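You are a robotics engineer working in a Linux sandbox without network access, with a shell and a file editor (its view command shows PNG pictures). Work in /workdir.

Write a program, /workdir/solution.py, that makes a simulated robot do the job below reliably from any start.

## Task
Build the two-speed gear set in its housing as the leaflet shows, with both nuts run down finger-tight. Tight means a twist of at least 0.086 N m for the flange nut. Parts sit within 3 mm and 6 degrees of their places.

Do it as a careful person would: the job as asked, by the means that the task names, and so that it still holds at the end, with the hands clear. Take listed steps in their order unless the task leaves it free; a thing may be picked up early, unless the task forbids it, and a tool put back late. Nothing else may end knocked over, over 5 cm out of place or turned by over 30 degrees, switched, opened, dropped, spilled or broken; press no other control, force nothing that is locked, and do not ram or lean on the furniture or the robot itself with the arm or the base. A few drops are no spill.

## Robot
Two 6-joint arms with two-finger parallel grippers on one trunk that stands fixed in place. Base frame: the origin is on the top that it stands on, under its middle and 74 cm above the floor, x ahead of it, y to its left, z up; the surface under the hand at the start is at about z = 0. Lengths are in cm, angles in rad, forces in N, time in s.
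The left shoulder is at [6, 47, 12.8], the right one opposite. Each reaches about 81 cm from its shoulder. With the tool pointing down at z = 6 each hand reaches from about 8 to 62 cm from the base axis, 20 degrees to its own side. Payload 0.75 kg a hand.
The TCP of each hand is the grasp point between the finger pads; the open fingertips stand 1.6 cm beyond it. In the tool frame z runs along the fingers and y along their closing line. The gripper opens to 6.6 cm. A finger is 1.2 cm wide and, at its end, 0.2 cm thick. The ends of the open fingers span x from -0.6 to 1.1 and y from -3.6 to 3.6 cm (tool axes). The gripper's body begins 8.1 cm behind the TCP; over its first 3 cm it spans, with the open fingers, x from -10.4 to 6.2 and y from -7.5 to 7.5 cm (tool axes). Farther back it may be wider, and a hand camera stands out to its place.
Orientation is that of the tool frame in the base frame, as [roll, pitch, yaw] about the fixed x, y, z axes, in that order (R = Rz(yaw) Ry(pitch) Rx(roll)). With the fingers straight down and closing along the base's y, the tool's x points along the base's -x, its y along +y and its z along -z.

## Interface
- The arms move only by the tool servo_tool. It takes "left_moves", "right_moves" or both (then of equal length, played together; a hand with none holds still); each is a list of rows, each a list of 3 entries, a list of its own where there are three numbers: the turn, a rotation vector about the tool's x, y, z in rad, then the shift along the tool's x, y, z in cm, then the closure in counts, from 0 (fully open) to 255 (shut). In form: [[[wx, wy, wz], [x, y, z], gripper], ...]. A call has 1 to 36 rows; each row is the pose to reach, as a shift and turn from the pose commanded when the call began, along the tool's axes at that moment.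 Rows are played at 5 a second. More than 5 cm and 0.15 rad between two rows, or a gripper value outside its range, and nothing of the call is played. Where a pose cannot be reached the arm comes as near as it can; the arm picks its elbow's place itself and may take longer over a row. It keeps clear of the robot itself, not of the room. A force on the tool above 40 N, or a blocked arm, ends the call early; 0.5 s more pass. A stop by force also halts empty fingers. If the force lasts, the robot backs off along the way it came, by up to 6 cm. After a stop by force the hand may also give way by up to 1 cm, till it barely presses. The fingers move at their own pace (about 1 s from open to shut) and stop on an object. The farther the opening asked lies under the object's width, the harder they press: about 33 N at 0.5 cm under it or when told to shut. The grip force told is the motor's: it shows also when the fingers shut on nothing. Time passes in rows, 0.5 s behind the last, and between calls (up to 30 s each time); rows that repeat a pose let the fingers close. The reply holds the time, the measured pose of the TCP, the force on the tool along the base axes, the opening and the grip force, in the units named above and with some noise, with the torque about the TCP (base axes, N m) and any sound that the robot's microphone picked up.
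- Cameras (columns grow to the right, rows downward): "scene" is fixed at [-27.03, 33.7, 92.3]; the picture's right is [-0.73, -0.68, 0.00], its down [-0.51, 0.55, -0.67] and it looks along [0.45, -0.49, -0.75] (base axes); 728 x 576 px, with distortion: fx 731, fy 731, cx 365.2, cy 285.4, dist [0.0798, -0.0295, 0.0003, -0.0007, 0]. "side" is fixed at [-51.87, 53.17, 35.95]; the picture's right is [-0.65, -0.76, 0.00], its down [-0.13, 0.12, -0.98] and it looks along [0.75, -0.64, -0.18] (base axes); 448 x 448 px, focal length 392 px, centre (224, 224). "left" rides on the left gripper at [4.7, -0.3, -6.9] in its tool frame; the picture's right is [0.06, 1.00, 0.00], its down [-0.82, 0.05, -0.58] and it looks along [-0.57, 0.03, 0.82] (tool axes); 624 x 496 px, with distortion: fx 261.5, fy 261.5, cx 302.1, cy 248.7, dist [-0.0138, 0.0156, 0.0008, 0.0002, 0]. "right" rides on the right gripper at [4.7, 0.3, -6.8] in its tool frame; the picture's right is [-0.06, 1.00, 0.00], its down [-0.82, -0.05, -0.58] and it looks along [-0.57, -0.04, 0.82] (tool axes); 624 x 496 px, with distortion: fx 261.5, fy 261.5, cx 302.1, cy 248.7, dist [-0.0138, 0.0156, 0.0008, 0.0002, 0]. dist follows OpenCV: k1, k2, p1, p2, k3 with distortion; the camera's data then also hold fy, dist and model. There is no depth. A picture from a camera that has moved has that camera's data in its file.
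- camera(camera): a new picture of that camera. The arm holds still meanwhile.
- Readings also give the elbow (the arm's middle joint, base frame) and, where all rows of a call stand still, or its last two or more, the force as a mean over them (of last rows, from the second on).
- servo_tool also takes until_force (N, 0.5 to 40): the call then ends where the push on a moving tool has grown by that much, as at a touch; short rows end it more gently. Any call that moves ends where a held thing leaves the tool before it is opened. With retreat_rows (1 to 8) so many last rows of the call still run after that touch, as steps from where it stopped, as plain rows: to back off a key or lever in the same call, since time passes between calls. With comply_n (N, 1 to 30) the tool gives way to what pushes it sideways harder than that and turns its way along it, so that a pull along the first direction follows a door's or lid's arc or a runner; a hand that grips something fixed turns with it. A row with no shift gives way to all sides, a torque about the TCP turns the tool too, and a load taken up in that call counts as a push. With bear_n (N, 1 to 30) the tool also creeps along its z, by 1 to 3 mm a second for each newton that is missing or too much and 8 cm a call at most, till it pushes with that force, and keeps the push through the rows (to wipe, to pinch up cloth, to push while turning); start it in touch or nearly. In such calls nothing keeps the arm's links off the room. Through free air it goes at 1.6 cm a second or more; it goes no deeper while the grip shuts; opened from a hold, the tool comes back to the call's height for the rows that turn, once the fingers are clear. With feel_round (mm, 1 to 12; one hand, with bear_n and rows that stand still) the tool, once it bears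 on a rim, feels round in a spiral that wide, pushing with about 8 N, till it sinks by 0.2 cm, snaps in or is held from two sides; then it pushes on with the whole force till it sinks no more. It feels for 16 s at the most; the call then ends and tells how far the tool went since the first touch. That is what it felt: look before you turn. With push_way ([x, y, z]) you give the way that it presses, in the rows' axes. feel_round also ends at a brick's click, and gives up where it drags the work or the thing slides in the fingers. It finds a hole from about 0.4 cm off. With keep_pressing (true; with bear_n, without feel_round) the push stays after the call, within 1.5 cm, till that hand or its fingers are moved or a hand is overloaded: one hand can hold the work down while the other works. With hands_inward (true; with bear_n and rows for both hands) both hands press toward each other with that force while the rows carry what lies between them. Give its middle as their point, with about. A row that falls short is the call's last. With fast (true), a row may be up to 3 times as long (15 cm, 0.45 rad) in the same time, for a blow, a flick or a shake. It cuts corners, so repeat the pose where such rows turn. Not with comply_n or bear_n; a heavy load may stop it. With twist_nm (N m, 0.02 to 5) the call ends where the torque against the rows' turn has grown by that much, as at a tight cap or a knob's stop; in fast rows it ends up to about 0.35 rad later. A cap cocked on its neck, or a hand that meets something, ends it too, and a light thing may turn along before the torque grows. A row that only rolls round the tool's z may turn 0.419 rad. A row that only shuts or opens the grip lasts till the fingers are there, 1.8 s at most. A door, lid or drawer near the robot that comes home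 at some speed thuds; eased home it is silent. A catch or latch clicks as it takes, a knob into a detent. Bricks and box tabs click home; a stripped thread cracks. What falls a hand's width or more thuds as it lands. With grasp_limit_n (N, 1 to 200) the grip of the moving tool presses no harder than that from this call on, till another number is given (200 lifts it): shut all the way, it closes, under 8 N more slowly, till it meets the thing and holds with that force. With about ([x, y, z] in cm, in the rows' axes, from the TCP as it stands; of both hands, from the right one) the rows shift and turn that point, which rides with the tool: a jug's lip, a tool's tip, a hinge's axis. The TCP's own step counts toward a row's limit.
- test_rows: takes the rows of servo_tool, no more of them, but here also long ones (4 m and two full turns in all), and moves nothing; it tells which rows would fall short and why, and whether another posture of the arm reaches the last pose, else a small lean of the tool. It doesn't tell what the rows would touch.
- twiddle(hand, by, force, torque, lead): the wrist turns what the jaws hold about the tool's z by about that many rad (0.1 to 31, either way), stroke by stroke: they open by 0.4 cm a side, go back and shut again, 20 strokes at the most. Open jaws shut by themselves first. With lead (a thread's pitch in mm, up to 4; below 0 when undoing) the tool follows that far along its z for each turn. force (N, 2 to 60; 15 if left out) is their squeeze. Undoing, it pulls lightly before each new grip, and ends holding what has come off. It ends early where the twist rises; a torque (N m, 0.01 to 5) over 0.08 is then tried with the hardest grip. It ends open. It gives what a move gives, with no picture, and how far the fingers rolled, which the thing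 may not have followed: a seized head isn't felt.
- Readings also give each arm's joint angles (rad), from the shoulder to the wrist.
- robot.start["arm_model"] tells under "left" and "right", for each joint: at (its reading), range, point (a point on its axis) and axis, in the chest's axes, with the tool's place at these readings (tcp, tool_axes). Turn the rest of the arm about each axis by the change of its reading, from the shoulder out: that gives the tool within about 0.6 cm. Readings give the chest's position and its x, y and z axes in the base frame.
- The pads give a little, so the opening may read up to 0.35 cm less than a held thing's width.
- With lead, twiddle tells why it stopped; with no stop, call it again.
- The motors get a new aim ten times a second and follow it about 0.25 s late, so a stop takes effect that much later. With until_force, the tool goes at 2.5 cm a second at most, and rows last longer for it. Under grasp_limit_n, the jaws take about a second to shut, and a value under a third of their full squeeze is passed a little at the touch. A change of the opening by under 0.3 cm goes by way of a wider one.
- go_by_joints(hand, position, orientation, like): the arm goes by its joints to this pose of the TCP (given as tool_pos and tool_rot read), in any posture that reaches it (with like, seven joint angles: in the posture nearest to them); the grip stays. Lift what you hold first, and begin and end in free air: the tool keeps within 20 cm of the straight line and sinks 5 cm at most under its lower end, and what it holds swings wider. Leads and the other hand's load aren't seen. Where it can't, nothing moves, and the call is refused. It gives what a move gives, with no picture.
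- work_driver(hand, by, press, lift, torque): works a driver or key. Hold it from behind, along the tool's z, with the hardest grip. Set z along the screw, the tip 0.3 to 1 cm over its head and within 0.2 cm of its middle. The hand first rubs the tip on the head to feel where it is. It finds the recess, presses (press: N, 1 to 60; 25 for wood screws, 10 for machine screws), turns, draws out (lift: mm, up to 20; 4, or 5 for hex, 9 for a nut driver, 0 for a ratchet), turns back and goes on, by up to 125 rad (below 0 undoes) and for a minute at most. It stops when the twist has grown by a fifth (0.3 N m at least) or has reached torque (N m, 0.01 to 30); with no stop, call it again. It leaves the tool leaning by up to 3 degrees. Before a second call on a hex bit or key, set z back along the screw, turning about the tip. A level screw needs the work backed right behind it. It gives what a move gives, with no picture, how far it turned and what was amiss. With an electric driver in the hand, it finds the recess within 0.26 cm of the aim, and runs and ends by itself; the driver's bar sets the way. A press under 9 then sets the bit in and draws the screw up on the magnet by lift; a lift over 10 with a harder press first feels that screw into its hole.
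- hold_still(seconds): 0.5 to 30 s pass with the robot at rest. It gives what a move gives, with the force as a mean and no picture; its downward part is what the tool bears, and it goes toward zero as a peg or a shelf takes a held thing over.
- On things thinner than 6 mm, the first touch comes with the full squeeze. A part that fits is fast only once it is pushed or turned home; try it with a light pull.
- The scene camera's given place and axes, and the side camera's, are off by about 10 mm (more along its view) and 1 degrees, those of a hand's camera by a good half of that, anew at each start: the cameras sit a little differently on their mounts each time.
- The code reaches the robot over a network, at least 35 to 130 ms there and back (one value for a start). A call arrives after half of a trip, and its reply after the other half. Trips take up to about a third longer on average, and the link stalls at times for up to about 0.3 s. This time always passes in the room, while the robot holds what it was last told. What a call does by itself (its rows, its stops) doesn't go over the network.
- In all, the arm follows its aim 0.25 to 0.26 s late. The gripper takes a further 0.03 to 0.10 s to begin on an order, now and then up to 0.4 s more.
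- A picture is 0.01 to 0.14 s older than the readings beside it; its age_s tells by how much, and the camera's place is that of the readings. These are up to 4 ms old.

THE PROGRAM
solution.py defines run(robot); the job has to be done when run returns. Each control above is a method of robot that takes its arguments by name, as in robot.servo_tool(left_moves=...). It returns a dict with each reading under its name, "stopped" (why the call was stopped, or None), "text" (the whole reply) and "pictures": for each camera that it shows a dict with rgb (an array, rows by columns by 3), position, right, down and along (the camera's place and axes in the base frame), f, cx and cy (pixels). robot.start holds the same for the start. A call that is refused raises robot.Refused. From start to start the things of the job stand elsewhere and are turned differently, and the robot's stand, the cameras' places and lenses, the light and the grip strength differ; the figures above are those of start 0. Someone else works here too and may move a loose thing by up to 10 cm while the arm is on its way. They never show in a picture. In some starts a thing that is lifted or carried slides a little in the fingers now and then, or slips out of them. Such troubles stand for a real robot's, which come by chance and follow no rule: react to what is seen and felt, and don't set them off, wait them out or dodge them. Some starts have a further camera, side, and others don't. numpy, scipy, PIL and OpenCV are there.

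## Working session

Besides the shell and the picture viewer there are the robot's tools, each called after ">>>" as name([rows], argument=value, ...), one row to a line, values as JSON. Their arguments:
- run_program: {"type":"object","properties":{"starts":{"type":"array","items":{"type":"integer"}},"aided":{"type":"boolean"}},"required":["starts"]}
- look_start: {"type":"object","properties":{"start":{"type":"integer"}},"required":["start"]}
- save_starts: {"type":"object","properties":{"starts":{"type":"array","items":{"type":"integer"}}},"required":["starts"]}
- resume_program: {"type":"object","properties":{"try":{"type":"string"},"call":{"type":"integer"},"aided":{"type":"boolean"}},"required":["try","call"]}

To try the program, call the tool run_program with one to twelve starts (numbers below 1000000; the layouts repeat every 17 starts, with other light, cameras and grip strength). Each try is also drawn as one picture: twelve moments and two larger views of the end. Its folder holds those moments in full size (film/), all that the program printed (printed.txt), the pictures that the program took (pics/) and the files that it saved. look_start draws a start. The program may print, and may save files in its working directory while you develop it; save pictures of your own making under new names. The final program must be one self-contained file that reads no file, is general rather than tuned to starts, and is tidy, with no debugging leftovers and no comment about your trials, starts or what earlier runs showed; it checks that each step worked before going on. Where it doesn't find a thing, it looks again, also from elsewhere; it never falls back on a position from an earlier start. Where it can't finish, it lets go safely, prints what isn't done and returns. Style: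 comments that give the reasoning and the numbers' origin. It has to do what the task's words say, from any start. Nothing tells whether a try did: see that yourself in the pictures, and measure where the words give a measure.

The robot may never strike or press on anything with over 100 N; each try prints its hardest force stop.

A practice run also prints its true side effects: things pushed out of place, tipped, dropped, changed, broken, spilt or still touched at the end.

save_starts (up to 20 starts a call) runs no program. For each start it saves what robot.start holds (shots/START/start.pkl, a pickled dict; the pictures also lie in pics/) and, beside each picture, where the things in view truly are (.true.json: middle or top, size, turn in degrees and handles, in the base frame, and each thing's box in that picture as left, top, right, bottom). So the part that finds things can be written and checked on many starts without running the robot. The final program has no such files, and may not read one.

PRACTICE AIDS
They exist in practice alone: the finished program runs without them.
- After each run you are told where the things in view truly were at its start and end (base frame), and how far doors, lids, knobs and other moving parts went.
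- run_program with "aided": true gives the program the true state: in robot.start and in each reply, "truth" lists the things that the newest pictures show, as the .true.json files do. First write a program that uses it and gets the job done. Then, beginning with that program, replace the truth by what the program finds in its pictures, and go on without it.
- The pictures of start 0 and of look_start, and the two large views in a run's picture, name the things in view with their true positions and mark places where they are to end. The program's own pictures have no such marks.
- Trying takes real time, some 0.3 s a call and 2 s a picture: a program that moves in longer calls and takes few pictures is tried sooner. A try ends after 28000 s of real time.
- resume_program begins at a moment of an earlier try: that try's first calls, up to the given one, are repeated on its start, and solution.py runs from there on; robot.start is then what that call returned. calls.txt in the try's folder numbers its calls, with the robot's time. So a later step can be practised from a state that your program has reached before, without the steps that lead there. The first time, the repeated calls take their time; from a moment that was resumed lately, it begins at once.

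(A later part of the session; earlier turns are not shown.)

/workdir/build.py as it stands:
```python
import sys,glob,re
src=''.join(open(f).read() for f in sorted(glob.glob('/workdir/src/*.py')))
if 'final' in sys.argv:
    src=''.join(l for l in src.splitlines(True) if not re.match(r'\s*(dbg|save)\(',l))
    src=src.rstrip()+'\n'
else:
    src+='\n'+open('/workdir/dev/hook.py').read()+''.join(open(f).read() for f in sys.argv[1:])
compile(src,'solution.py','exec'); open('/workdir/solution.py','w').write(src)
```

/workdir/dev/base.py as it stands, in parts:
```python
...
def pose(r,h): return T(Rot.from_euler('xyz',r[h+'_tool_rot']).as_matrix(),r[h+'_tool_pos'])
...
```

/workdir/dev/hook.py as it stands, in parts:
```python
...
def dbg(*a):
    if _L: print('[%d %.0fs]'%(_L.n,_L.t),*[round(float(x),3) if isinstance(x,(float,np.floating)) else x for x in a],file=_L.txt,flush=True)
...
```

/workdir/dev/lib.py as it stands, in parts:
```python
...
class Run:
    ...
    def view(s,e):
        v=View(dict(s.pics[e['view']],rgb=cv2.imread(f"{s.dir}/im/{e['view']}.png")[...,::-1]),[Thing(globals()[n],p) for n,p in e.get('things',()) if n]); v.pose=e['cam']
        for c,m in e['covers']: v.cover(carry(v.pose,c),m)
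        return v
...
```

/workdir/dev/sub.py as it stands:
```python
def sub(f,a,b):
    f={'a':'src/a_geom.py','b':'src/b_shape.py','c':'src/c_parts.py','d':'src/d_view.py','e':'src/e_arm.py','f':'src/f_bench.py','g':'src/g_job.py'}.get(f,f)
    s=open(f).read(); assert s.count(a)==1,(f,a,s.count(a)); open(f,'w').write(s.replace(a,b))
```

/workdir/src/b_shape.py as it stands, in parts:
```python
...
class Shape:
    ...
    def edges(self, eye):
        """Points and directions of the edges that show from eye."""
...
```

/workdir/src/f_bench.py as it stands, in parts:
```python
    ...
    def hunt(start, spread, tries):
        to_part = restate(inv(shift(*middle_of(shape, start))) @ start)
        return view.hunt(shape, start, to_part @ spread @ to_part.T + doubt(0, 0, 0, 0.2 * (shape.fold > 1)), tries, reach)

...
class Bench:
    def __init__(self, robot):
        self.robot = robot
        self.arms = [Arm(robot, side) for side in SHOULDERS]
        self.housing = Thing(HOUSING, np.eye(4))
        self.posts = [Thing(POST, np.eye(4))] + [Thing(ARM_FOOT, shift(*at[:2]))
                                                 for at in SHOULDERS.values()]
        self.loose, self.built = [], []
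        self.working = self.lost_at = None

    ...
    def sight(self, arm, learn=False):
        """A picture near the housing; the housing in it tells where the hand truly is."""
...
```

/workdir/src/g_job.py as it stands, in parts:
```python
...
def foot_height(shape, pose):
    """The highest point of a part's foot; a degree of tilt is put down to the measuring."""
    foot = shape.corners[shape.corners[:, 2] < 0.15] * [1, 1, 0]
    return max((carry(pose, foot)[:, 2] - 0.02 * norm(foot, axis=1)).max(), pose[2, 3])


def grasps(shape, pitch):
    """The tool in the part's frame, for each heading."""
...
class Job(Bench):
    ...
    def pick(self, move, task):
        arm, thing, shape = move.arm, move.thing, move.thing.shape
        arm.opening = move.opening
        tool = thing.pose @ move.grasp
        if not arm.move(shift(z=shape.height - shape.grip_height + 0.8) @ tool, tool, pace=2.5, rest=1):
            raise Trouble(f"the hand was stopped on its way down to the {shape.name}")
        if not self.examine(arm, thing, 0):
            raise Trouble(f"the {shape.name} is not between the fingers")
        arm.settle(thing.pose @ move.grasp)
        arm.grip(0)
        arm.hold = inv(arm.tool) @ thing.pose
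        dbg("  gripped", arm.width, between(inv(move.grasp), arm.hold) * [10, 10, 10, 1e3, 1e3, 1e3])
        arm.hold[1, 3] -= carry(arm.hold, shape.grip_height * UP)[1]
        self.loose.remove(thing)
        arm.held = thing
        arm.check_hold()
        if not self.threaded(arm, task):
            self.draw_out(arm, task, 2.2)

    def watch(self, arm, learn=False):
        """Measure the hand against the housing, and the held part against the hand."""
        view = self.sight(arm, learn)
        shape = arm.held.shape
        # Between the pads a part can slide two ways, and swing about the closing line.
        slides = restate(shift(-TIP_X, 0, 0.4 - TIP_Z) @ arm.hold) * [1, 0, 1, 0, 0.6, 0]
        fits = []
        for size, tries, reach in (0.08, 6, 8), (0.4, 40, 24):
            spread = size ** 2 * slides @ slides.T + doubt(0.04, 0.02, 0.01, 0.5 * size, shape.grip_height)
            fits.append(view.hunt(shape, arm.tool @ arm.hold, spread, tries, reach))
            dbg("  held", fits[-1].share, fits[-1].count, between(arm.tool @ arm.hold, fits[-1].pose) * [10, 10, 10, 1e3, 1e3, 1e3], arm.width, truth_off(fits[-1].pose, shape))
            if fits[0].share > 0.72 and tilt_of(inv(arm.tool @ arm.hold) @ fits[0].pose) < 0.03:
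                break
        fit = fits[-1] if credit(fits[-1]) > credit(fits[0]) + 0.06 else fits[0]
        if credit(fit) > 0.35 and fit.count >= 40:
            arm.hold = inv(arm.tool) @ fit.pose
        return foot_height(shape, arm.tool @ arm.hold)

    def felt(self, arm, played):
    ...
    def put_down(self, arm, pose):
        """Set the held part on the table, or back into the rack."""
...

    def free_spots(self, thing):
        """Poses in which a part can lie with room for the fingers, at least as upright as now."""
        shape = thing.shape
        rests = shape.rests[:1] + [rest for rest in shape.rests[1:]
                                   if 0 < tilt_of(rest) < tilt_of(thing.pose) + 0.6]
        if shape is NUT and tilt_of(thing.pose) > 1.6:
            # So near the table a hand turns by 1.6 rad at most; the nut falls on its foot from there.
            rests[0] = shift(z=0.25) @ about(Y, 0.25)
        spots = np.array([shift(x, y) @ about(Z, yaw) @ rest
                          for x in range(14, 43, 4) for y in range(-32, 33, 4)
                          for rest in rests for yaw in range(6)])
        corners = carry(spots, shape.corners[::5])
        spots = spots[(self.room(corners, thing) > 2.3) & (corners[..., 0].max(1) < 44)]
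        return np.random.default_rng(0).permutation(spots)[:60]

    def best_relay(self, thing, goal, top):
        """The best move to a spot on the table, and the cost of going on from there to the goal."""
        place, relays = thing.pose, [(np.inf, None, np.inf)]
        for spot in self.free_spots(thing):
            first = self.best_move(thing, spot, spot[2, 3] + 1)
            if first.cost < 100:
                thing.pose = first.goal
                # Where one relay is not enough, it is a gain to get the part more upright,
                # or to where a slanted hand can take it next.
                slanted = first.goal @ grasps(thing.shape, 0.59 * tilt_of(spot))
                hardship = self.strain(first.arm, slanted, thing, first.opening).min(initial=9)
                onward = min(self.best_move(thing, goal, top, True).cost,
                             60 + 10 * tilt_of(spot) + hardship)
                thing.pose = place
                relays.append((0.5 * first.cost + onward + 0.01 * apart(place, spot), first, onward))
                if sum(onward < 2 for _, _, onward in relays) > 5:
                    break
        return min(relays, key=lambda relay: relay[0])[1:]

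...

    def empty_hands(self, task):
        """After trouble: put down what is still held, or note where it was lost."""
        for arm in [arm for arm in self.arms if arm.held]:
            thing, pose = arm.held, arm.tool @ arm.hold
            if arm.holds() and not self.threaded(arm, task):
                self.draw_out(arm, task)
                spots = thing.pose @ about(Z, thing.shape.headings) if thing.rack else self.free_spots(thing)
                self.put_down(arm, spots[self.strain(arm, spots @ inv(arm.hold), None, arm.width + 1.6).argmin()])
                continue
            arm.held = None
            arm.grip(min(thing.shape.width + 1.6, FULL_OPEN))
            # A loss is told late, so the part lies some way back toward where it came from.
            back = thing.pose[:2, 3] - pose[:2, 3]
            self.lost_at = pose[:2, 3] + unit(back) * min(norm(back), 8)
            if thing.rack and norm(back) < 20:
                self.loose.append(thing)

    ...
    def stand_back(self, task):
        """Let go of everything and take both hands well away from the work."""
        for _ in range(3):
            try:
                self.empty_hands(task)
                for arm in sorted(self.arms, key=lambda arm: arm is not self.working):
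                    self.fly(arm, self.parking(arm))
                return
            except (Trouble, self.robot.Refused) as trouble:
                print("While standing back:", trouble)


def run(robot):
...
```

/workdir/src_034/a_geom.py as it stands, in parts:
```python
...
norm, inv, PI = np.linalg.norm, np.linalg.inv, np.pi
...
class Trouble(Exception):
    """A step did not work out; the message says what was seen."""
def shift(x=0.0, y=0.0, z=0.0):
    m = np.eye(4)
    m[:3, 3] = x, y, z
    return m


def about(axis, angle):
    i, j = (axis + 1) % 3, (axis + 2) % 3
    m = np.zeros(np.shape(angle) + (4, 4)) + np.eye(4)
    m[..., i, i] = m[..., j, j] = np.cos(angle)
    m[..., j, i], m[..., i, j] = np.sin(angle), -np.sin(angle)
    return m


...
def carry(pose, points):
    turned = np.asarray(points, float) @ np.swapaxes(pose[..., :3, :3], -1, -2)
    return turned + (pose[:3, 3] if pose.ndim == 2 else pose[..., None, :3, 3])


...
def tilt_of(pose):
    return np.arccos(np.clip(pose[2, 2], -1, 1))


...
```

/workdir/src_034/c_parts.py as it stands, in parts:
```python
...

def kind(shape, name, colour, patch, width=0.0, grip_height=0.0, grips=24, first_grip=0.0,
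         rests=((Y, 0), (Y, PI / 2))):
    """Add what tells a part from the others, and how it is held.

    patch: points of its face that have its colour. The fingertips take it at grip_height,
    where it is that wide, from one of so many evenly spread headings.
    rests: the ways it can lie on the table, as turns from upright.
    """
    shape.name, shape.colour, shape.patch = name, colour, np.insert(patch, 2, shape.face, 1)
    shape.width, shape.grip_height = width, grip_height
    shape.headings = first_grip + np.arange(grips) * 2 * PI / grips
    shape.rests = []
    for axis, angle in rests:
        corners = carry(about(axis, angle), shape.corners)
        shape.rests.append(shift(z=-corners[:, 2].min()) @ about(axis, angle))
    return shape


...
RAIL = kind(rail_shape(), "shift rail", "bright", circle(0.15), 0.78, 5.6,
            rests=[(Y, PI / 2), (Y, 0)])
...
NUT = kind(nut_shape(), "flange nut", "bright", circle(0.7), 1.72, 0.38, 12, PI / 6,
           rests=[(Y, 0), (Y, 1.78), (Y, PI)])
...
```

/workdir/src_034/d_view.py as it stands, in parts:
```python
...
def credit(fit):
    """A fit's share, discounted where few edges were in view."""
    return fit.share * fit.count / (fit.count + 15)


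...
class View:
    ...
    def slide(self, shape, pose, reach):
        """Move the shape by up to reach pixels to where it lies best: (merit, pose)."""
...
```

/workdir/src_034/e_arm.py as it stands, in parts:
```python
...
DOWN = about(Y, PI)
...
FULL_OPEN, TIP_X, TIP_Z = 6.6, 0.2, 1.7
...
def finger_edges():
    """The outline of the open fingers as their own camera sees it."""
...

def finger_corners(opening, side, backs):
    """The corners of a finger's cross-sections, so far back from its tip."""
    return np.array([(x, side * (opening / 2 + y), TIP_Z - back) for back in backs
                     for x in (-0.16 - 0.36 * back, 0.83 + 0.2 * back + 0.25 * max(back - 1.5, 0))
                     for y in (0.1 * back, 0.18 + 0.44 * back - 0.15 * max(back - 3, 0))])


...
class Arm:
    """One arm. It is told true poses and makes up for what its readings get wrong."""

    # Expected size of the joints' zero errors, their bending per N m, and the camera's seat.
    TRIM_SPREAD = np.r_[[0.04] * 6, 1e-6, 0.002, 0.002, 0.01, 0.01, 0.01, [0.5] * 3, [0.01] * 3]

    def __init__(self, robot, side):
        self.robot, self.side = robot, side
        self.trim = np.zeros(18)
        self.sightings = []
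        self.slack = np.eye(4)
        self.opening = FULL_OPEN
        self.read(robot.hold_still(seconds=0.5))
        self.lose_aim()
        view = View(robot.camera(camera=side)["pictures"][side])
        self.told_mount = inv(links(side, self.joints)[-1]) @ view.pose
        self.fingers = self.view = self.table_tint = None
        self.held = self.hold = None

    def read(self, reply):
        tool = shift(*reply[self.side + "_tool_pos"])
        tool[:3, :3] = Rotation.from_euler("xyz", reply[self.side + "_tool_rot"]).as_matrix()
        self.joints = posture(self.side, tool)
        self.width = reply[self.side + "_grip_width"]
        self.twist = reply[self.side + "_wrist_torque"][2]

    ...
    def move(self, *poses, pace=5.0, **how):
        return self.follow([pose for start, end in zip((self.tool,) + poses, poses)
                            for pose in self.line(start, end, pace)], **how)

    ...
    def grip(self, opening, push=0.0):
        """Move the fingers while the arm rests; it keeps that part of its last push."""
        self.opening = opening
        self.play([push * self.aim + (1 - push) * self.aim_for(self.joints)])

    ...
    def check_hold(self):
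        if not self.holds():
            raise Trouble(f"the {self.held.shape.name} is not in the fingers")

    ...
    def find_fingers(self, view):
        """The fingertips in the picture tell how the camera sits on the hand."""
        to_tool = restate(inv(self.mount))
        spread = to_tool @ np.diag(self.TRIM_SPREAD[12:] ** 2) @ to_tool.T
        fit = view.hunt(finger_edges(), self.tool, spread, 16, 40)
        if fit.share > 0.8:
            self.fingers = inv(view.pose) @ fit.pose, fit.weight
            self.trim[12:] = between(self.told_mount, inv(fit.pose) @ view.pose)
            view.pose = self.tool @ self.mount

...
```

```bash
cd /workdir && cp -r src src_036 && python - <<'E'
exec(open('dev/sub.py').read())
sub('e',"0.01, 0.01, 0.01, [0.5] * 3, [0.01] * 3]","0.01, 0.01, 0.01, 0.4, 0.4, 0.8, [0.008] * 3]")
sub('e','''        fit = view.hunt(finger_edges(), self.tool, spread, 16, 40)
        if fit.share > 0.8:
''','''        # At a wrong distance one finger would settle on its inner edges, so each one is tried.
        starts = [view.slide(FINGERS, view.pose @ shift(z=z) @ inv(self.mount), 60)
                  for z in np.arange(-2.5, 2.5, 0.1)]
        start = max(starts, key=lambda start: start[0])[1]
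        fit = view.fit(FINGERS, start, spread, (4, 3, 2, 1.5), self.tool)
        if fit.share > 0.9:
''')
sub('e','''def finger_corners(''','''FINGERS = finger_edges()


def finger_corners(''')
sub('e',"self.held = self.hold = None","self.held = self.hold = self.grasp = None")
sub('g','''        view = self.sight(arm, learn)
        shape = arm.held.shape
        # Between''','''        view = self.sight(arm, learn)
        # The camera looks along the rail, and close to a bore it takes that rim for the rail's foot.
        if learn or arm.held.shape is not RAIL:
            self.measure_hold(arm, view)
        return foot_height(arm.held.shape, arm.tool @ arm.hold)

    def measure_hold(self, arm, view):
        shape = arm.held.shape
        # Between''')
sub('g','''        fit = fits[-1] if credit(fits[-1]) > credit(fits[0]) + 0.06 else fits[0]
        if credit(fit) > 0.35 and fit.count >= 40:
            arm.hold = inv(arm.tool) @ fit.pose
        return foot_height(shape, arm.tool @ arm.hold)
''','''        # A wide slip is believed only if it fits better by more than chance gives so many edges.
        near, wide = fits[0], fits[-1]
        fit = wide if (wide.share - near.share) * min(near.count, wide.count) ** 0.5 > 0.8 else near
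        if credit(fit) > 0.35 and fit.count >= 40:
            arm.hold = inv(arm.tool) @ fit.pose
        if tilt_of(arm.grasp @ arm.hold) > 0.4:
            arm.grasp = inv(arm.hold)
            raise Trouble(f"the {shape.name} has swung in the fingers")
''')
sub('g',"        arm.held = thing\n        arm.check_hold()","        arm.held, arm.grasp = thing, move.grasp\n        arm.check_hold()")
sub('g','''    def free_spots(self, thing):
        """Poses in which a part can lie with room for the fingers, at least as upright as now."""
        shape = thing.shape
        rests = shape.rests[:1] + [rest for rest in shape.rests[1:]
                                   if 0 < tilt_of(rest) < tilt_of(thing.pose) + 0.6]
        if shape is NUT and tilt_of(thing.pose) > 1.6:
            # So near the table a hand turns by 1.6 rad at most; the nut falls on its foot from there.
            rests[0] = shift(z=0.25) @ about(Y, 0.25)
        spots =''','''    def free_spots(self, thing, rests):
        """Poses in which a part can be set on the table those ways, with room for the fingers."""
        spots =''')
sub('g',"corners = carry(spots, shape.corners[::5])","corners = carry(spots, thing.shape.corners[::5])")
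sub('g','''        place, relays = thing.pose, [(np.inf, None, np.inf)]
        for spot in self.free_spots(thing):
''','''        shape, place, relays = thing.shape, thing.pose, [(np.inf, None, np.inf)]
        rests = shape.rests[:1] + [rest for rest in shape.rests[1:]
                                   if 0 < tilt_of(rest) < tilt_of(place) + 0.6]
        if shape is NUT and tilt_of(place) > 1.6:
            # So near the table a hand turns by 1.6 rad at most; the nut falls on its foot from there.
            rests[0] = resting(shape, about(Y, 0.25))
        for spot in self.free_spots(thing, rests):
''')
sub('g',"grasps(thing.shape, 0.59","grasps(shape, 0.59")
sub('g','''                spots = thing.pose @ about(Z, thing.shape.headings) if thing.rack else self.free_spots(thing)
                self.put_down(arm, spots[self.strain(arm, spots @ inv(arm.hold), None, arm.width + 1.6).argmin()])
''','''                self.put_down(arm, self.spot_for_held(arm))
''')
sub('g','''    def empty_hands(self''','''    def spot_for_held(self, arm):
        """Its hole in the rack or a proper rest; failing those, it is set down as it hangs."""
        thing, shape = arm.held, arm.held.shape
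        proper = (thing.pose @ about(Z, shape.headings) if thing.rack
                  else self.free_spots(thing, shape.rests[:2]))
        for spots in proper, self.free_spots(thing, [resting(shape, DOWN @ arm.hold)]):
            strain = self.strain(arm, spots @ inv(arm.hold), None, arm.width + 1.6)
            if strain.min() < 100:
                break
            thing.rack = None
        return spots[strain.argmin()]

    def empty_hands(self''')
sub('g','''                print("While standing back:", trouble)
''','''                print("While standing back:", trouble)
                self.working.grip(FULL_OPEN)
''')
sub('c','''    shape.rests = []
    for axis, angle in rests:
        corners = carry(about(axis, angle), shape.corners)
        shape.rests.append(shift(z=-corners[:, 2].min()) @ about(axis, angle))
''','''    shape.rests = [resting(shape, about(axis, angle)) for axis, angle in rests]
''')
sub('c','''def kind(''','''def resting(shape, pose):
    """The shape turned as in that pose, over the origin and just touching the table."""
    return shift(*-pose[:2, 3], -carry(pose, shape.corners)[:, 2].min()) @ pose


def kind(''')
sub('f',"self.working = self.lost_at = None","self.working, self.lost_at = self.arms[0], None")
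E
cat > x.py <<'E'
_rg=Job.regrip; _n=[0]
def regrip(s,arm,pose):
    _n[0]+=1
    if _n[0] in (3,) and int(abs(s.robot.start['left_tool_pos'][0])*100)%3==0:
        dbg('DEVINTERRUPT'); arm.grip(3.3); raise Trouble('dev: nut let go on its stud')
    return _rg(s,arm,pose)
Job.regrip=regrip
E
python build.py x.py
```

```text
(no output)
```

>>> run_program(starts=[104,106,109,114,115,116,117,118], aided=true)

```text
start 104: the program ran to its end; ended at 878 s after 512 calls; force stops 0; side effects: none; picture: runs/037_start104/film.png
truly, at the start (base frame, cm): ball bearing middle [26.3, 11.6, 0.5], turned -144.0 degrees; ball bearing middle [10.0, 9.4, 0.5], turned -179.0 degrees; ball bearing middle [18.8, 17.1, 0.5], turned -72.0 degrees; ball bearing middle [8.6, 18.0, 0.5], turned 25.0 degrees; input shaft middle [36.0, 17.5, 5.0], turned -25.0 degrees; output shaft middle [36.0, 12.5, 5.0], turned -12.0 degrees; small drive gear middle [41.8, 0.1, 0.7], turned -90.0 degrees; large driven gear middle [29.6, -37.8, 0.7], turned -175.0 degrees; large drive gear middle [13.0, -16.2, 0.7], turned 32.0 degrees; small driven gear middle [25.6, 25.8, 0.7], turned 34.0 degrees; spacer sleeve middle [37.7, -13.2, 1.0], turned 169.0 degrees; grooved shift collar middle [7.5, -30.9, 1.0], turned 95.0 degrees; shift fork middle [28.2, -45.1, 1.2], turned -4.0 degrees; shift rail middle [36.0, 7.5, 3.8], turned 92.0 degrees; bearing plate middle [40.3, -31.4, 0.5], turned -88.0 degrees; flange nut middle [15.3, 3.0, 0.5], turned -70.0 degrees
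truly, at the end (base frame, cm): ball bearing middle [26.0, -7.9, 9.5], turned 172.0 degrees; ball bearing middle [26.0, -12.1, 9.5], turned -119.0 degrees; ball bearing middle [26.0, -7.9, 2.4], turned 49.0 degrees; ball bearing middle [26.0, -12.1, 2.4], turned 10.0 degrees; input shaft middle [26.0, -7.9, 6.1], turned -16.0 degrees; output shaft middle [26.0, -12.1, 6.1], turned -42.0 degrees; small drive gear middle [26.1, -7.9, 4.2], turned -75.0 degrees; large driven gear middle [26.0, -12.0, 4.2], turned -170.0 degrees; large drive gear middle [26.0, -7.9, 7.6], turned -15.0 degrees; small driven gear middle [26.0, -12.0, 7.6], turned 173.0 degrees; spacer sleeve middle [26.1, -7.9, 5.9], turned -176.0 degrees; grooved shift collar middle [26.0, -12.0, 5.9], turned 125.0 degrees; shift fork middle [24.3, -13.8, 6.7], turned -135.0 degrees; shift rail middle [22.6, -15.5, 6.8], turned 78.0 degrees; bearing plate middle [24.8, -10.0, 9.0], turned -90.0 degrees; flange nut middle [26.0, -2.2, 10.0], turned 107.0 degrees
calls 512 sim 878.1 real 1506 cpu 124

start 106: the program ran to its end; ended at 897 s after 524 calls; force stops 0; side effects: none; picture: runs/037_start106/film.png
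truly, at the start (base frame, cm): ball bearing middle [15.5, 31.8, 0.5], turned 53.0 degrees; ball bearing middle [25.3, 24.0, 0.5], turned 163.0 degrees; ball bearing middle [25.6, 35.7, 0.5], turned -33.0 degrees; ball bearing middle [46.0, 14.6, 0.5], turned 14.0 degrees; input shaft middle [41.0, 32.5, 5.0], turned -25.0 degrees; output shaft middle [41.0, 27.5, 5.0], turned -12.0 degrees; small drive gear middle [42.2, -5.9, 0.7], turned 115.0 degrees; large driven gear middle [20.6, -16.4, 0.7], turned 7.0 degrees; large drive gear middle [42.9, -35.1, 0.7], turned 30.0 degrees; small driven gear middle [13.2, 23.9, 0.7], turned -49.0 degrees; spacer sleeve middle [33.8, -34.8, 1.0], turned -54.0 degrees; grooved shift collar middle [23.6, -8.9, 1.0], turned -156.0 degrees; shift fork middle [49.8, -3.4, 1.2], turned -69.0 degrees; shift rail middle [41.0, 22.5, 3.8], turned 92.0 degrees; bearing plate middle [41.1, -19.8, 0.5], turned 72.0 degrees; flange nut middle [40.9, 15.3, 0.5], turned 118.0 degrees
truly, at the end (base frame, cm): ball bearing middle [31.0, 7.1, 9.5], turned 83.0 degrees; ball bearing middle [31.0, 2.9, 2.4], turned 163.0 degrees; ball bearing middle [31.0, 7.1, 2.4], turned 101.0 degrees; ball bearing middle [31.0, 2.9, 9.5], turned -31.0 degrees; input shaft middle [31.0, 7.1, 6.1], turned -29.0 degrees; output shaft middle [31.0, 3.0, 6.1], turned -73.0 degrees; small drive gear middle [31.1, 7.1, 4.2], turned 91.0 degrees; large driven gear middle [31.1, 3.0, 4.2], turned 39.0 degrees; large drive gear middle [31.1, 7.1, 7.6], turned 151.0 degrees; small driven gear middle [31.1, 2.9, 7.6], turned -18.0 degrees; spacer sleeve middle [31.1, 7.1, 5.9], turned -23.0 degrees; grooved shift collar middle [31.1, 3.0, 5.9], turned -141.0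 degrees; shift fork middle [29.3, 1.2, 6.7], turned -135.0 degrees; shift rail middle [27.6, -0.5, 6.8], turned 92.0 degrees; bearing plate middle [29.9, 5.0, 9.0], turned -90.0 degrees; flange nut middle [31.0, 12.8, 10.0], turned -137.0 degrees
calls 524 sim 897.3 real 1520 cpu 98

start 109: the program ran to its end; ended at 966 s after 523 calls; force stops 0; side effects: none; picture: runs/037_start109/film.png
truly, at the start (base frame, cm): ball bearing middle [26.0, 15.0, 0.5], turned -74.0 degrees; ball bearing middle [44.8, 18.5, 0.5], turned -147.0 degrees; ball bearing middle [31.3, 27.7, 0.5], turned -101.0 degrees; ball bearing middle [38.6, 31.7, 0.5], turned -153.0 degrees; input shaft middle [36.0, 22.5, 5.0], turned -25.0 degrees; output shaft middle [36.0, 17.5, 5.0], turned -12.0 degrees; small drive gear middle [10.8, 4.3, 0.7], turned -115.0 degrees; large driven gear middle [27.2, -32.3, 0.7], turned 53.0 degrees; large drive gear middle [43.1, -16.0, 0.7], turned 17.0 degrees; small driven gear middle [39.1, -6.7, 0.7], turned 132.0 degrees; spacer sleeve middle [36.4, -17.5, 1.0], turned 159.0 degrees; grooved shift collar middle [11.1, -22.5, 1.0], turned -130.0 degrees; shift fork middle [9.3, -8.7, 1.2], turned 105.0 degrees; shift rail middle [36.0, 12.5, 3.8], turned 92.0 degrees; bearing plate middle [38.8, -33.4, 0.5], turned 101.0 degrees; flange nut middle [29.6, 21.0, 0.5], turned 71.0 degrees
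truly, at the end (base frame, cm): ball bearing middle [26.0, -7.0, 9.5], turned -58.0 degrees; ball bearing middle [26.0, -2.9, 9.5], turned 154.0 degrees; ball bearing middle [26.0, -7.1, 2.4], turned -128.0 degrees; ball bearing middle [26.0, -2.9, 2.4], turned -18.0 degrees; input shaft middle [26.0, -2.9, 6.1], turned -30.0 degrees; output shaft middle [26.0, -7.0, 6.1], turned -43.0 degrees; small drive gear middle [26.0, -2.9, 4.2], turned -92.0 degrees; large driven gear middle [26.0, -7.0, 4.2], turned 120.0 degrees; large drive gear middle [26.0, -2.9, 7.6], turned 29.0 degrees; small driven gear middle [26.0, -7.1, 7.6], turned -166.0 degrees; spacer sleeve middle [26.0, -2.9, 5.9], turned -140.0 degrees; grooved shift collar middle [26.0, -7.0, 5.9], turned -129.0 degrees; shift fork middle [24.2, -8.8, 6.7], turned -134.0 degrees; shift rail middle [22.6, -10.5, 6.8], turned 106.0 degrees; bearing plate middle [24.9, -5.0, 9.0], turned -90.0 degrees; flange nut middle [26.0, 2.8, 10.0], turned 155.0 degrees
calls 523 sim 965.6 real 1632 cpu 201

start 114: the program ran to its end; ended at 901 s after 522 calls; force stops 0; side effects: none; picture: runs/037_start114/film.png
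truly, at the start (base frame, cm): ball bearing middle [28.1, 24.2, 0.5], turned 76.0 degrees; ball bearing middle [19.8, 5.0, 0.5], turned -55.0 degrees; ball bearing middle [30.6, 40.1, 0.5], turned 118.0 degrees; ball bearing middle [22.2, 35.9, 0.5], turned -162.0 degrees; input shaft middle [41.0, 27.5, 5.0], turned -25.0 degrees; output shaft middle [41.0, 22.5, 5.0], turned -12.0 degrees; small drive gear middle [16.8, -6.9, 0.7], turned -10.0 degrees; large driven gear middle [3.5, -13.1, 0.7], turned -35.0 degrees; large drive gear middle [18.7, -34.4, 0.7], turned -175.0 degrees; small driven gear middle [42.2, -3.7, 0.7], turned 154.0 degrees; spacer sleeve middle [23.2, -14.9, 1.0], turned -115.0 degrees; grooved shift collar middle [36.3, -21.0, 1.0], turned -96.0 degrees; shift fork middle [35.6, -38.0, 1.2], turned 108.0 degrees; shift rail middle [41.0, 17.5, 3.8], turned 92.0 degrees; bearing plate middle [58.0, -32.2, 0.5], turned -152.0 degrees; flange nut middle [40.7, 8.5, 0.5], turned -37.0 degrees
truly, at the end (base frame, cm): ball bearing middle [31.0, 2.0, 9.5], turned 61.0 degrees; ball bearing middle [31.0, 2.1, 2.4], turned -145.0 degrees; ball bearing middle [31.0, -2.1, 2.4], turned -3.0 degrees; ball bearing middle [31.0, -2.1, 9.5], turned 154.0 degrees; input shaft middle [31.0, 2.0, 6.1], turned -30.0 degrees; output shaft middle [31.0, -2.1, 6.1], turned -72.0 degrees; small drive gear middle [31.0, 2.0, 4.2], turned 30.0 degrees; large driven gear middle [30.9, -2.1, 4.2], turned -20.0 degrees; large drive gear middle [31.0, 2.1, 7.6], turned -90.0 degrees; small driven gear middle [31.0, -2.1, 7.6], turned -136.0 degrees; spacer sleeve middle [31.0, 2.0, 5.9], turned -100.0 degrees; grooved shift collar middle [31.0, -2.0, 5.9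], turned -81.0 degrees; shift fork middle [29.2, -3.8, 6.7], turned -134.0 degrees; shift rail middle [27.6, -5.5, 6.8], turned 121.0 degrees; bearing plate middle [29.9, 0.0, 9.0], turned -90.0 degrees; flange nut middle [31.0, -7.8, 10.0], turned -141.0 degrees
calls 522 sim 901.4 real 1553 cpu 106

start 115: the program ran to its end; ended at 834 s after 497 calls; force stops 0; side effects: none; picture: runs/037_start115/film.png
truly, at the start (base frame, cm): ball bearing middle [47.7, 8.7, 0.5], turned -51.0 degrees; ball bearing middle [32.9, 46.5, 0.5], turned 144.0 degrees; ball bearing middle [19.4, 15.4, 0.5], turned -162.0 degrees; ball bearing middle [21.2, 22.8, 0.5], turned -36.0 degrees; input shaft middle [41.0, 32.5, 5.0], turned -25.0 degrees; output shaft middle [41.0, 27.5, 5.0], turned -12.0 degrees; small drive gear middle [29.3, 37.7, 0.7], turned -34.0 degrees; large driven gear middle [21.1, -2.0, 0.7], turned 99.0 degrees; large drive gear middle [29.0, -17.1, 0.7], turned 80.0 degrees; small driven gear middle [10.8, 15.3, 0.7], turned 133.0 degrees; spacer sleeve middle [41.8, 14.3, 1.0], turned 37.0 degrees; grooved shift collar middle [9.6, -21.3, 1.0], turned -19.0 degrees; shift fork middle [16.2, -22.7, 1.2], turned 101.0 degrees; shift rail middle [41.0, 22.5, 3.8], turned 92.0 degrees; bearing plate middle [42.0, -29.7, 0.5], turned -175.0 degrees; flange nut middle [44.8, -5.0, 0.5], turned -27.0 degrees
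truly, at the end (base frame, cm): ball bearing middle [31.0, 2.9, 9.5], turned 24.0 degrees; ball bearing middle [31.0, 7.1, 2.4], turned -125.0 degrees; ball bearing middle [31.0, 7.1, 9.5], turned -176.0 degrees; ball bearing middle [31.0, 2.9, 2.4], turned -51.0 degrees; input shaft middle [31.0, 7.1, 6.1], turned -30.0 degrees; output shaft middle [31.0, 2.9, 6.1], turned -75.0 degrees; small drive gear middle [31.0, 7.1, 4.2], turned -150.0 degrees; large driven gear middle [31.0, 3.0, 4.2], turned 180.0 degrees; large drive gear middle [31.0, 7.0, 7.6], turned 150.0 degrees; spacer sleeve middle [31.0, 7.1, 5.9], turned -82.0 degrees; grooved shift collar middle [31.0, 3.0, 5.9], turned 27.0 degrees; shift fork middle [29.2, 1.2, 6.7], turned -135.0 degrees; shift rail middle [27.6, -0.5, 6.8], turned 92.0 degrees; bearing plate middle [29.9, 5.0, 9.0], turned -90.0 degrees; flange nut middle [31.0, -2.8, 10.0], turned 100.0 degrees; flange nut middle [31.0, 12.8, 10.0], turned 163.0 degrees
calls 497 sim 834.0 real 1453 cpu 90

start 116: the program ran to its end; ended at 910 s after 526 calls; force stops 0; side effects: none; picture: runs/037_start116/film.png
truly, at the start (base frame, cm): ball bearing middle [41.9, 29.7, 0.5], turned 125.0 degrees; ball bearing middle [47.6, 23.5, 0.5], turned 155.0 degrees; ball bearing middle [6.8, 11.5, 0.5], turned -169.0 degrees; ball bearing middle [23.7, 22.5, 0.5], turned 164.0 degrees; input shaft middle [41.0, 17.5, 5.0], turned -25.0 degrees; output shaft middle [41.0, 12.5, 5.0], turned -12.0 degrees; small drive gear middle [19.6, 4.2, 0.7], turned -109.0 degrees; large driven gear middle [16.2, -29.0, 0.7], turned -53.0 degrees; large drive gear middle [21.1, -4.0, 0.7], turned 47.0 degrees; small driven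 gear middle [11.2, 20.6, 0.7], turned -121.0 degrees; spacer sleeve middle [44.3, -16.4, 1.0], turned 118.0 degrees; grooved shift collar middle [28.6, -41.3, 1.0], turned -12.0 degrees; shift fork middle [45.5, -25.8, 1.2], turned -27.0 degrees; shift rail middle [41.0, 7.5, 3.8], turned 92.0 degrees; bearing plate middle [57.0, -40.2, 0.5], turned 5.0 degrees; flange nut middle [34.6, 9.6, 0.5], turned -89.0 degrees
truly, at the end (base frame, cm): ball bearing middle [31.0, -12.1, 2.4], turned 126.0 degrees; ball bearing middle [31.0, -7.9, 9.5], turned 140.0 degrees; ball bearing middle [31.0, -12.1, 9.5], turned -108.0 degrees; ball bearing middle [31.0, -7.9, 2.4], turned -62.0 degrees; input shaft middle [31.1, -7.9, 6.1], turned -30.0 degrees; output shaft middle [31.0, -12.1, 6.1], turned -24.0 degrees; small drive gear middle [31.1, -7.9, 4.2], turned -150.0 degrees; large driven gear middle [31.0, -12.1, 4.2], turned -40.0 degrees; large drive gear middle [31.1, -7.9, 7.6], turned -30.0 degrees; small driven gear middle [31.0, -12.1, 7.6], turned -45.0 degrees; spacer sleeve middle [31.1, -7.9, 5.9], turned 134.0 degrees; grooved shift collar middle [31.0, -12.1, 5.9], turned 49.0 degrees; shift fork middle [29.3, -13.8, 6.7], turned -135.0 degrees; shift rail middle [27.6, -15.4, 6.8], turned 59.0 degrees; bearing plate middle [29.9, -10.0, 9.0], turned -90.0 degrees; flange nut middle [31.0, -2.2, 10.0], turned -24.0 degrees
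calls 526 sim 909.5 real 1495 cpu 95

start 117: the program ran to its end; ended at 1096 s after 509 calls; force stops 0; side effects: none; picture: runs/037_start117/film.png
truly, at the start (base frame, cm): ball bearing middle [26.3, 17.7, 0.5], turned -66.0 degrees; ball bearing middle [25.7, 41.5, 0.5], turned 41.0 degrees; ball bearing middle [49.3, 14.7, 0.5], turned -120.0 degrees; ball bearing middle [21.4, 31.6, 0.5], turned -40.0 degrees; input shaft middle [41.0, 27.5, 5.0], turned -25.0 degrees; output shaft middle [41.0, 22.5, 5.0], turned -12.0 degrees; small drive gear middle [28.7, 31.0, 0.7], turned 87.0 degrees; large driven gear middle [12.4, -18.8, 0.7], turned 32.0 degrees; large drive gear middle [21.6, -20.2, 0.7], turned 57.0 degrees; small driven gear middle [6.3, 14.3, 0.7], turned 126.0 degrees; spacer sleeve middle [15.1, -5.5, 1.0], turned -38.0 degrees; grooved shift collar middle [47.9, -4.2, 1.0], turned -163.0 degrees; shift fork middle [24.0, -30.2, 1.2], turned -77.0 degrees; shift rail middle [41.0, 17.5, 3.8], turned 92.0 degrees; bearing plate middle [41.8, -19.4, 0.5], turned 10.0 degrees; flange nut middle [50.4, 21.8, 0.5], turned 91.0 degrees
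truly, at the end (base frame, cm): ball bearing middle [31.0, 2.1, 9.5], turned -7.0 degrees; ball bearing middle [31.0, 2.1, 2.4], turned 145.0 degrees; ball bearing middle [30.9, -2.0, 9.5], turned -135.0 degrees; input shaft middle [31.0, 2.1, 6.1], turned -30.0 degrees; output shaft middle [31.0, -2.1, 6.1], turned -76.0 degrees; small drive gear middle [31.0, 2.1, 4.2], turned 30.0 degrees; large driven gear middle [31.0, -2.0, 4.2], turned 100.0 degrees; large drive gear middle [31.0, 2.1, 7.6], turned 90.0 degrees; small driven gear middle [31.0, -2.0, 7.6], turned 104.0 degrees; spacer sleeve middle [31.0, 2.1, 5.9], turned -53.0 degrees; grooved shift collar middle [31.0, -2.0, 5.9], turned -132.0 degrees; shift fork middle [29.2, -3.8, 6.7], turned -134.0 degrees; shift rail middle [27.6, -5.5, 6.8], turned 106.0 degrees; bearing plate middle [29.8, 0.0, 9.0], turned -90.0 degrees; flange nut middle [29.2, 5.9, 2.9], turned 6.0 degrees; flange nut middle [31.0, 7.8, 10.0], turned -136.0 degrees
Stopped: no hand can bring the flange nut to its place. Not fitted: flange nut.
calls 509 sim 1095.6 real 1875 cpu 446

start 118: the program ran to its end; ended at 868 s after 530 calls; force stops 0; side effects: none; picture: runs/037_start118/film.png
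truly, at the start (base frame, cm): ball bearing middle [29.2, 33.0, 0.5], turned 121.0 degrees; ball bearing middle [19.5, 0.4, 0.5], turned -11.0 degrees; ball bearing middle [18.3, 31.8, 0.5], turned -62.0 degrees; ball bearing middle [7.9, 7.7, 0.5], turned -69.0 degrees; input shaft middle [41.0, 27.5, 5.0], turned -25.0 degrees; output shaft middle [41.0, 22.5, 5.0], turned -12.0 degrees; small drive gear middle [23.2, 21.8, 0.7], turned 67.0 degrees; large driven gear middle [35.1, -41.1, 0.7], turned 54.0 degrees; large drive gear middle [19.6, -29.0, 0.7], turned -109.0 degrees; small driven gear middle [48.2, 9.1, 0.7], turned -90.0 degrees; spacer sleeve middle [44.3, 3.6, 1.0], turned -30.0 degrees; grooved shift collar middle [57.3, -27.5, 1.0], turned 107.0 degrees; shift fork middle [28.8, -27.7, 1.2], turned 21.0 degrees; shift rail middle [41.0, 17.5, 3.8], turned 92.0 degrees; bearing plate middle [44.6, -18.6, 0.5], turned -73.0 degrees; flange nut middle [20.4, 12.7, 0.5], turned 12.0 degrees
truly, at the end (base frame, cm): ball bearing middle [31.0, 2.1, 9.5], turned 90.0 degrees; ball bearing middle [31.0, 2.1, 2.4], turned 79.0 degrees; ball bearing middle [31.0, -2.1, 2.4], turned -152.0 degrees; ball bearing middle [31.0, -2.1, 9.5], turned -54.0 degrees; input shaft middle [31.0, 2.1, 6.1], turned -30.0 degrees; output shaft middle [31.0, -2.0, 6.1], turned -72.0 degrees; small drive gear middle [31.0, 2.0, 4.2], turned -31.0 degrees; large driven gear middle [30.9, -2.0, 4.2], turned 120.0 degrees; large drive gear middle [31.0, 2.1, 7.6], turned -90.0 degrees; small driven gear middle [31.0, -2.0, 7.6], turned -45.0 degrees; spacer sleeve middle [31.0, 2.0, 5.9], turned -45.0 degrees; grooved shift collar middle [31.0, -2.0, 5.9], turned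 -116.0 degrees; shift fork middle [29.2, -3.8, 6.7], turned -134.0 degrees; shift rail middle [27.6, -5.5, 6.8], turned 95.0 degrees; bearing plate middle [29.8, 0.0, 9.0], turned -90.0 degrees; flange nut middle [31.0, -7.8, 10.0], turned -141.0 degrees
calls 530 sim 867.8 real 1483 cpu 90
```

```bash
cd /workdir; ls; cat build.py; cat x.py; ./sm 037 | grep -v "^#\([0-9]\|1[0-6]\)@[^!<]*$" | cut -c1-600
```

```text
build.py
dev
lg
mont.py
pics
runs
shots
sm
solution.py
src
src_025
src_026
src_029
src_031
src_032
src_034
src_036
start0
t.py
t2.py
v
x.py
import sys,glob,re
src=''.join(open(f).read() for f in sorted(glob.glob('/workdir/src/*.py')))
if 'final' in sys.argv:
    src=''.join(l for l in src.splitlines(True) if not re.match(r'\s*(dbg|save)\(',l))
    src=src.rstrip()+'\n'
else:
    src+='\n'+open('/workdir/dev/hook.py').read()+''.join(open(f).read() for f in sys.argv[1:])
compile(src,'solution.py','exec'); open('/workdir/solution.py','w').write(src)
_rg=Job.regrip; _n=[0]
def regrip(s,arm,pose):
    _n[0]+=1
    if _n[0] in (3,) and int(abs(s.robot.start['left_tool_pos'][0])*100)%3==0:
        dbg('DEVINTERRUPT'); arm.grip(3.3); raise Trouble('dev: nut let go on its stud')
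    return _rg(s,arm,pose)
Job.regrip=regrip
== 037_start104

#1@63,136s ball_bearing/L c1.7 p0.30 h-60 e.89 e.18 !!67 the ball bearing is not between the fingers; ball_bearing/L c1.7 p0.30 h-60 e.85 e.95. H.94 H.97 H.97 S.95(-0.2,0.0,0.0|-3,3)
#12@283,462s bearing_plate/R c0.4 p0.00 h90 e.90 e.68. <291 SLIP> !!291 the right arm was stopped on its way; bearing_plate/R c0.8 p0.00 h-90 e.93 e.75. H.69 H.71(1,0,2|14,18,7) H.70 H.70 b8.71 H.65 H.65 S.77(-1.0,0.0,0.6|5,5)
#13@311,511s ball_bearing/L c1.2 p0.15 h-75 e- <314 GONE > ball_bearing/L c1.2 p0.15 h-75 e.91 e.92. H.91 H.96 b9.29 H.98 S.92(-0.3,0.3,-0.5|12,-4)
#15@357,576s flange_nut/R c0.8 p0.00 h60 e.80 e.98.. H.97 H.97 b10.47 z10.30. z10.19.. <388 DEVINTERRUPT > !!389 dev: nut let go on its stud; y0.34 C0.06 y0.75 C0.73 flange_nut/R c0.7 p0.00 h60 e.84 e.92. z10.07. z9.95. z9.81. z9.69. z9.55.. t1.4/0.28 S.85(0.1,0.3,0.6|-11,9)
#17@510,874s
== 037_start106

#15@356,588s flange_nut/L c1.0 p0.00 h-60 e.84 e.85. H.84(-2,1,-0|-1,-2,-5) H.81 b10.44 z10.37.. z10.21. <384 DEVINTERRUPT > !!385 dev: nut let go on its stud; y0.54 C0.47 flange_nut/L c0.8 p0.00 h-60 e.71 e.75.. z10.05.. z9.94. z9.83. z9.69.. z9.54.. t1.4/0.27 S.80(0.1,-0.1,0.6|18,-7)
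#16@438,743s <438 RELAY 110.637 1.084 0.709 right [ 18. -28.] 0.0 0.15> e.86 e.73. b-0.03 flange_nut/R c0.7 p0.00 h60 e.73 e.85. H.87 H.97 b10.50 s0.74 z10.38. z10.23... s0.74 z10.09. z9.93.. z9.80.... z9.69. z9.56. t1.4/0.31 S.85(0.1,0.0,0.4|-13,-3)
#17@522,893s
== 037_start109

#15@341,538s flange_nut/L c0.8 p0.00 h-60 e.81 e.97. H.97 H.89 b10.41 z10.31. z10.14.. <369 DEVINTERRUPT > !!370 dev: nut let go on its stud; y0.50 C0.34 y0.20 y0.16 y0.24 y0.34 C0.30 y0.00 y0.21 y0.08 y0.10 <394 RELAY 127.568 3.999 79.69 left [26. 32.] 1.78 2.5> e.79 e.67. b14.46 <401 SLIP> !!401 the left arm was stopped on its way; y0.54 C0.29 y0.80 C0.50 flange_nut/L c0.7 p0.00 h-60 e.86 e.89. z10.03. z9.90. z9.79. z9.66.. z9.52. t1.4/0.40 S.85(-0.0,0.5,-0.4|24,-16)
#17@521,962s
== 037_start114

#14@344,590s ball_bearing/L c0.9 p0.00 h-75 e- <346 GONE > ball_bearing/L c0.8 p0.15 h-75 e.94 e.90. H.96 H.98 b9.02 H.90 S.94(0.7,-0.2,-0.5|2,4)
#16@439,745s <439 RELAY 104.567 0.734 0.837 left [14.  0.] 0.0 0.0> e.73 e.85. b0.07 flange_nut/R c0.8 p0.00 h60 e.84 e.93... H.96 H.99 b10.51 z10.33. z10.13. z10.05. z9.97. s0.62 z9.91.. z9.69. s0.60 z9.60.. t1.4/0.26 S.87(-0.2,-0.1,-0.3|-24,9)
#17@520,897s
== 037_start115

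#4@119,222s small_drive_gear/L c0.4 p0.00 h-89 e.79 e.81. <125 SLIP> !!125 the small drive gear is not in the fingers; small_drive_gear/L c0.4 p0.00 h-89 e.88 e.84. H.71(-0,0,-3|5,8,17) H.83(0,0,-4|5,19,17) H.84 b3.52 H.75 S.77(-0.2,0.0,0.9|0,-7)
#17@495,830s
== 037_start116

#11@280,480s <280 RELAY 4.928 0.246 0.805 left [18.  0.] 0.0 0.0> e.81 e.80. b0.16 small_driven_gear/R c0.8 p0.00 h75 e.89 e.88. H.80 H.75 b6.95 H.76 S.84(-0.0,0.5,0.8|-16,-3)
#16@444,759s <444 RELAY 104.585 1.299 0.736 left [14.  8.] 0.0 0.3> e.88 e.89... b2.33 b0.07 flange_nut/R c0.7 p0.00 h60 e.80 e.93. H.90 H.94 b10.47 z10.32.. z10.20. z10.09. z9.96. z9.81.. z9.68. z9.53. t1.5/0.39 S.87(-0.1,-0.1,-0.3|1,6)
#17@524,905s
== 037_start117

#15@352,555s flange_nut/L c1.0 p0.00 h-60 e.84 e.85.. H.53 H.56(-3,1,-2|-0,-5,-59) H.69 H.68 b10.48 z10.29... z10.14.. <383 DEVINTERRUPT > !!384 dev: nut let go on its stud; y0.51 C0.00 y0.34 C0.24 y0.75 C0.73 flange_nut/L c0.8 p0.00 h-60 e.83 e.79. z10.04. z9.90.. z9.79. z9.69... z9.52. t1.4/0.38 S.85(-0.1,0.1,-0.1|6,4)
#16@444,760s <444 RELAY 104.571 0.758 0.842 left [14.  0.] 0.0 0.0> e.85 e.88.. <452 SLIP> !!452 the left arm was stopped on its way; y0.53 C0.07 y0.41 C0.00 y0.64 C0.30 y0.49 C0.23 y0.24 y0.37 C0.22 y0.00 y0.33 C0.27 y0.25 C0.20 y0.00 y0.28 C0.24 y0.34 C0.18 <501 RELAY 124.156 4.668 79.987 left [30. 32.] 1.78 2.5> e.75 !!506 no hand can bring the flange nut to its place; !!506 no hand can bring the flange nut to its place; !!506 no hand can bring the flange nut to its place; !!506 no hand can bring the flange nut to its place; !!506 no hand can bring the flange nut to its place; !!506 no hand
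== 037_start118

#16@444,716s <444 RELAY 104.594 0.47 0.835 left [14.  0.] 0.0 0.0> e.88 e.98. b0.12 flange_nut/R c0.8 p0.00 h60 e.85 e.89.. H.95 H.98 b10.58 s0.67 z10.35. s0.68 z10.23. s0.73 z10.15. z9.96... s0.74 z9.82... s0.60 z9.71. z9.58... t1.4/0.26 S.87(0.0,-0.1,-0.1|-19,-5)
#17@528,864s
```

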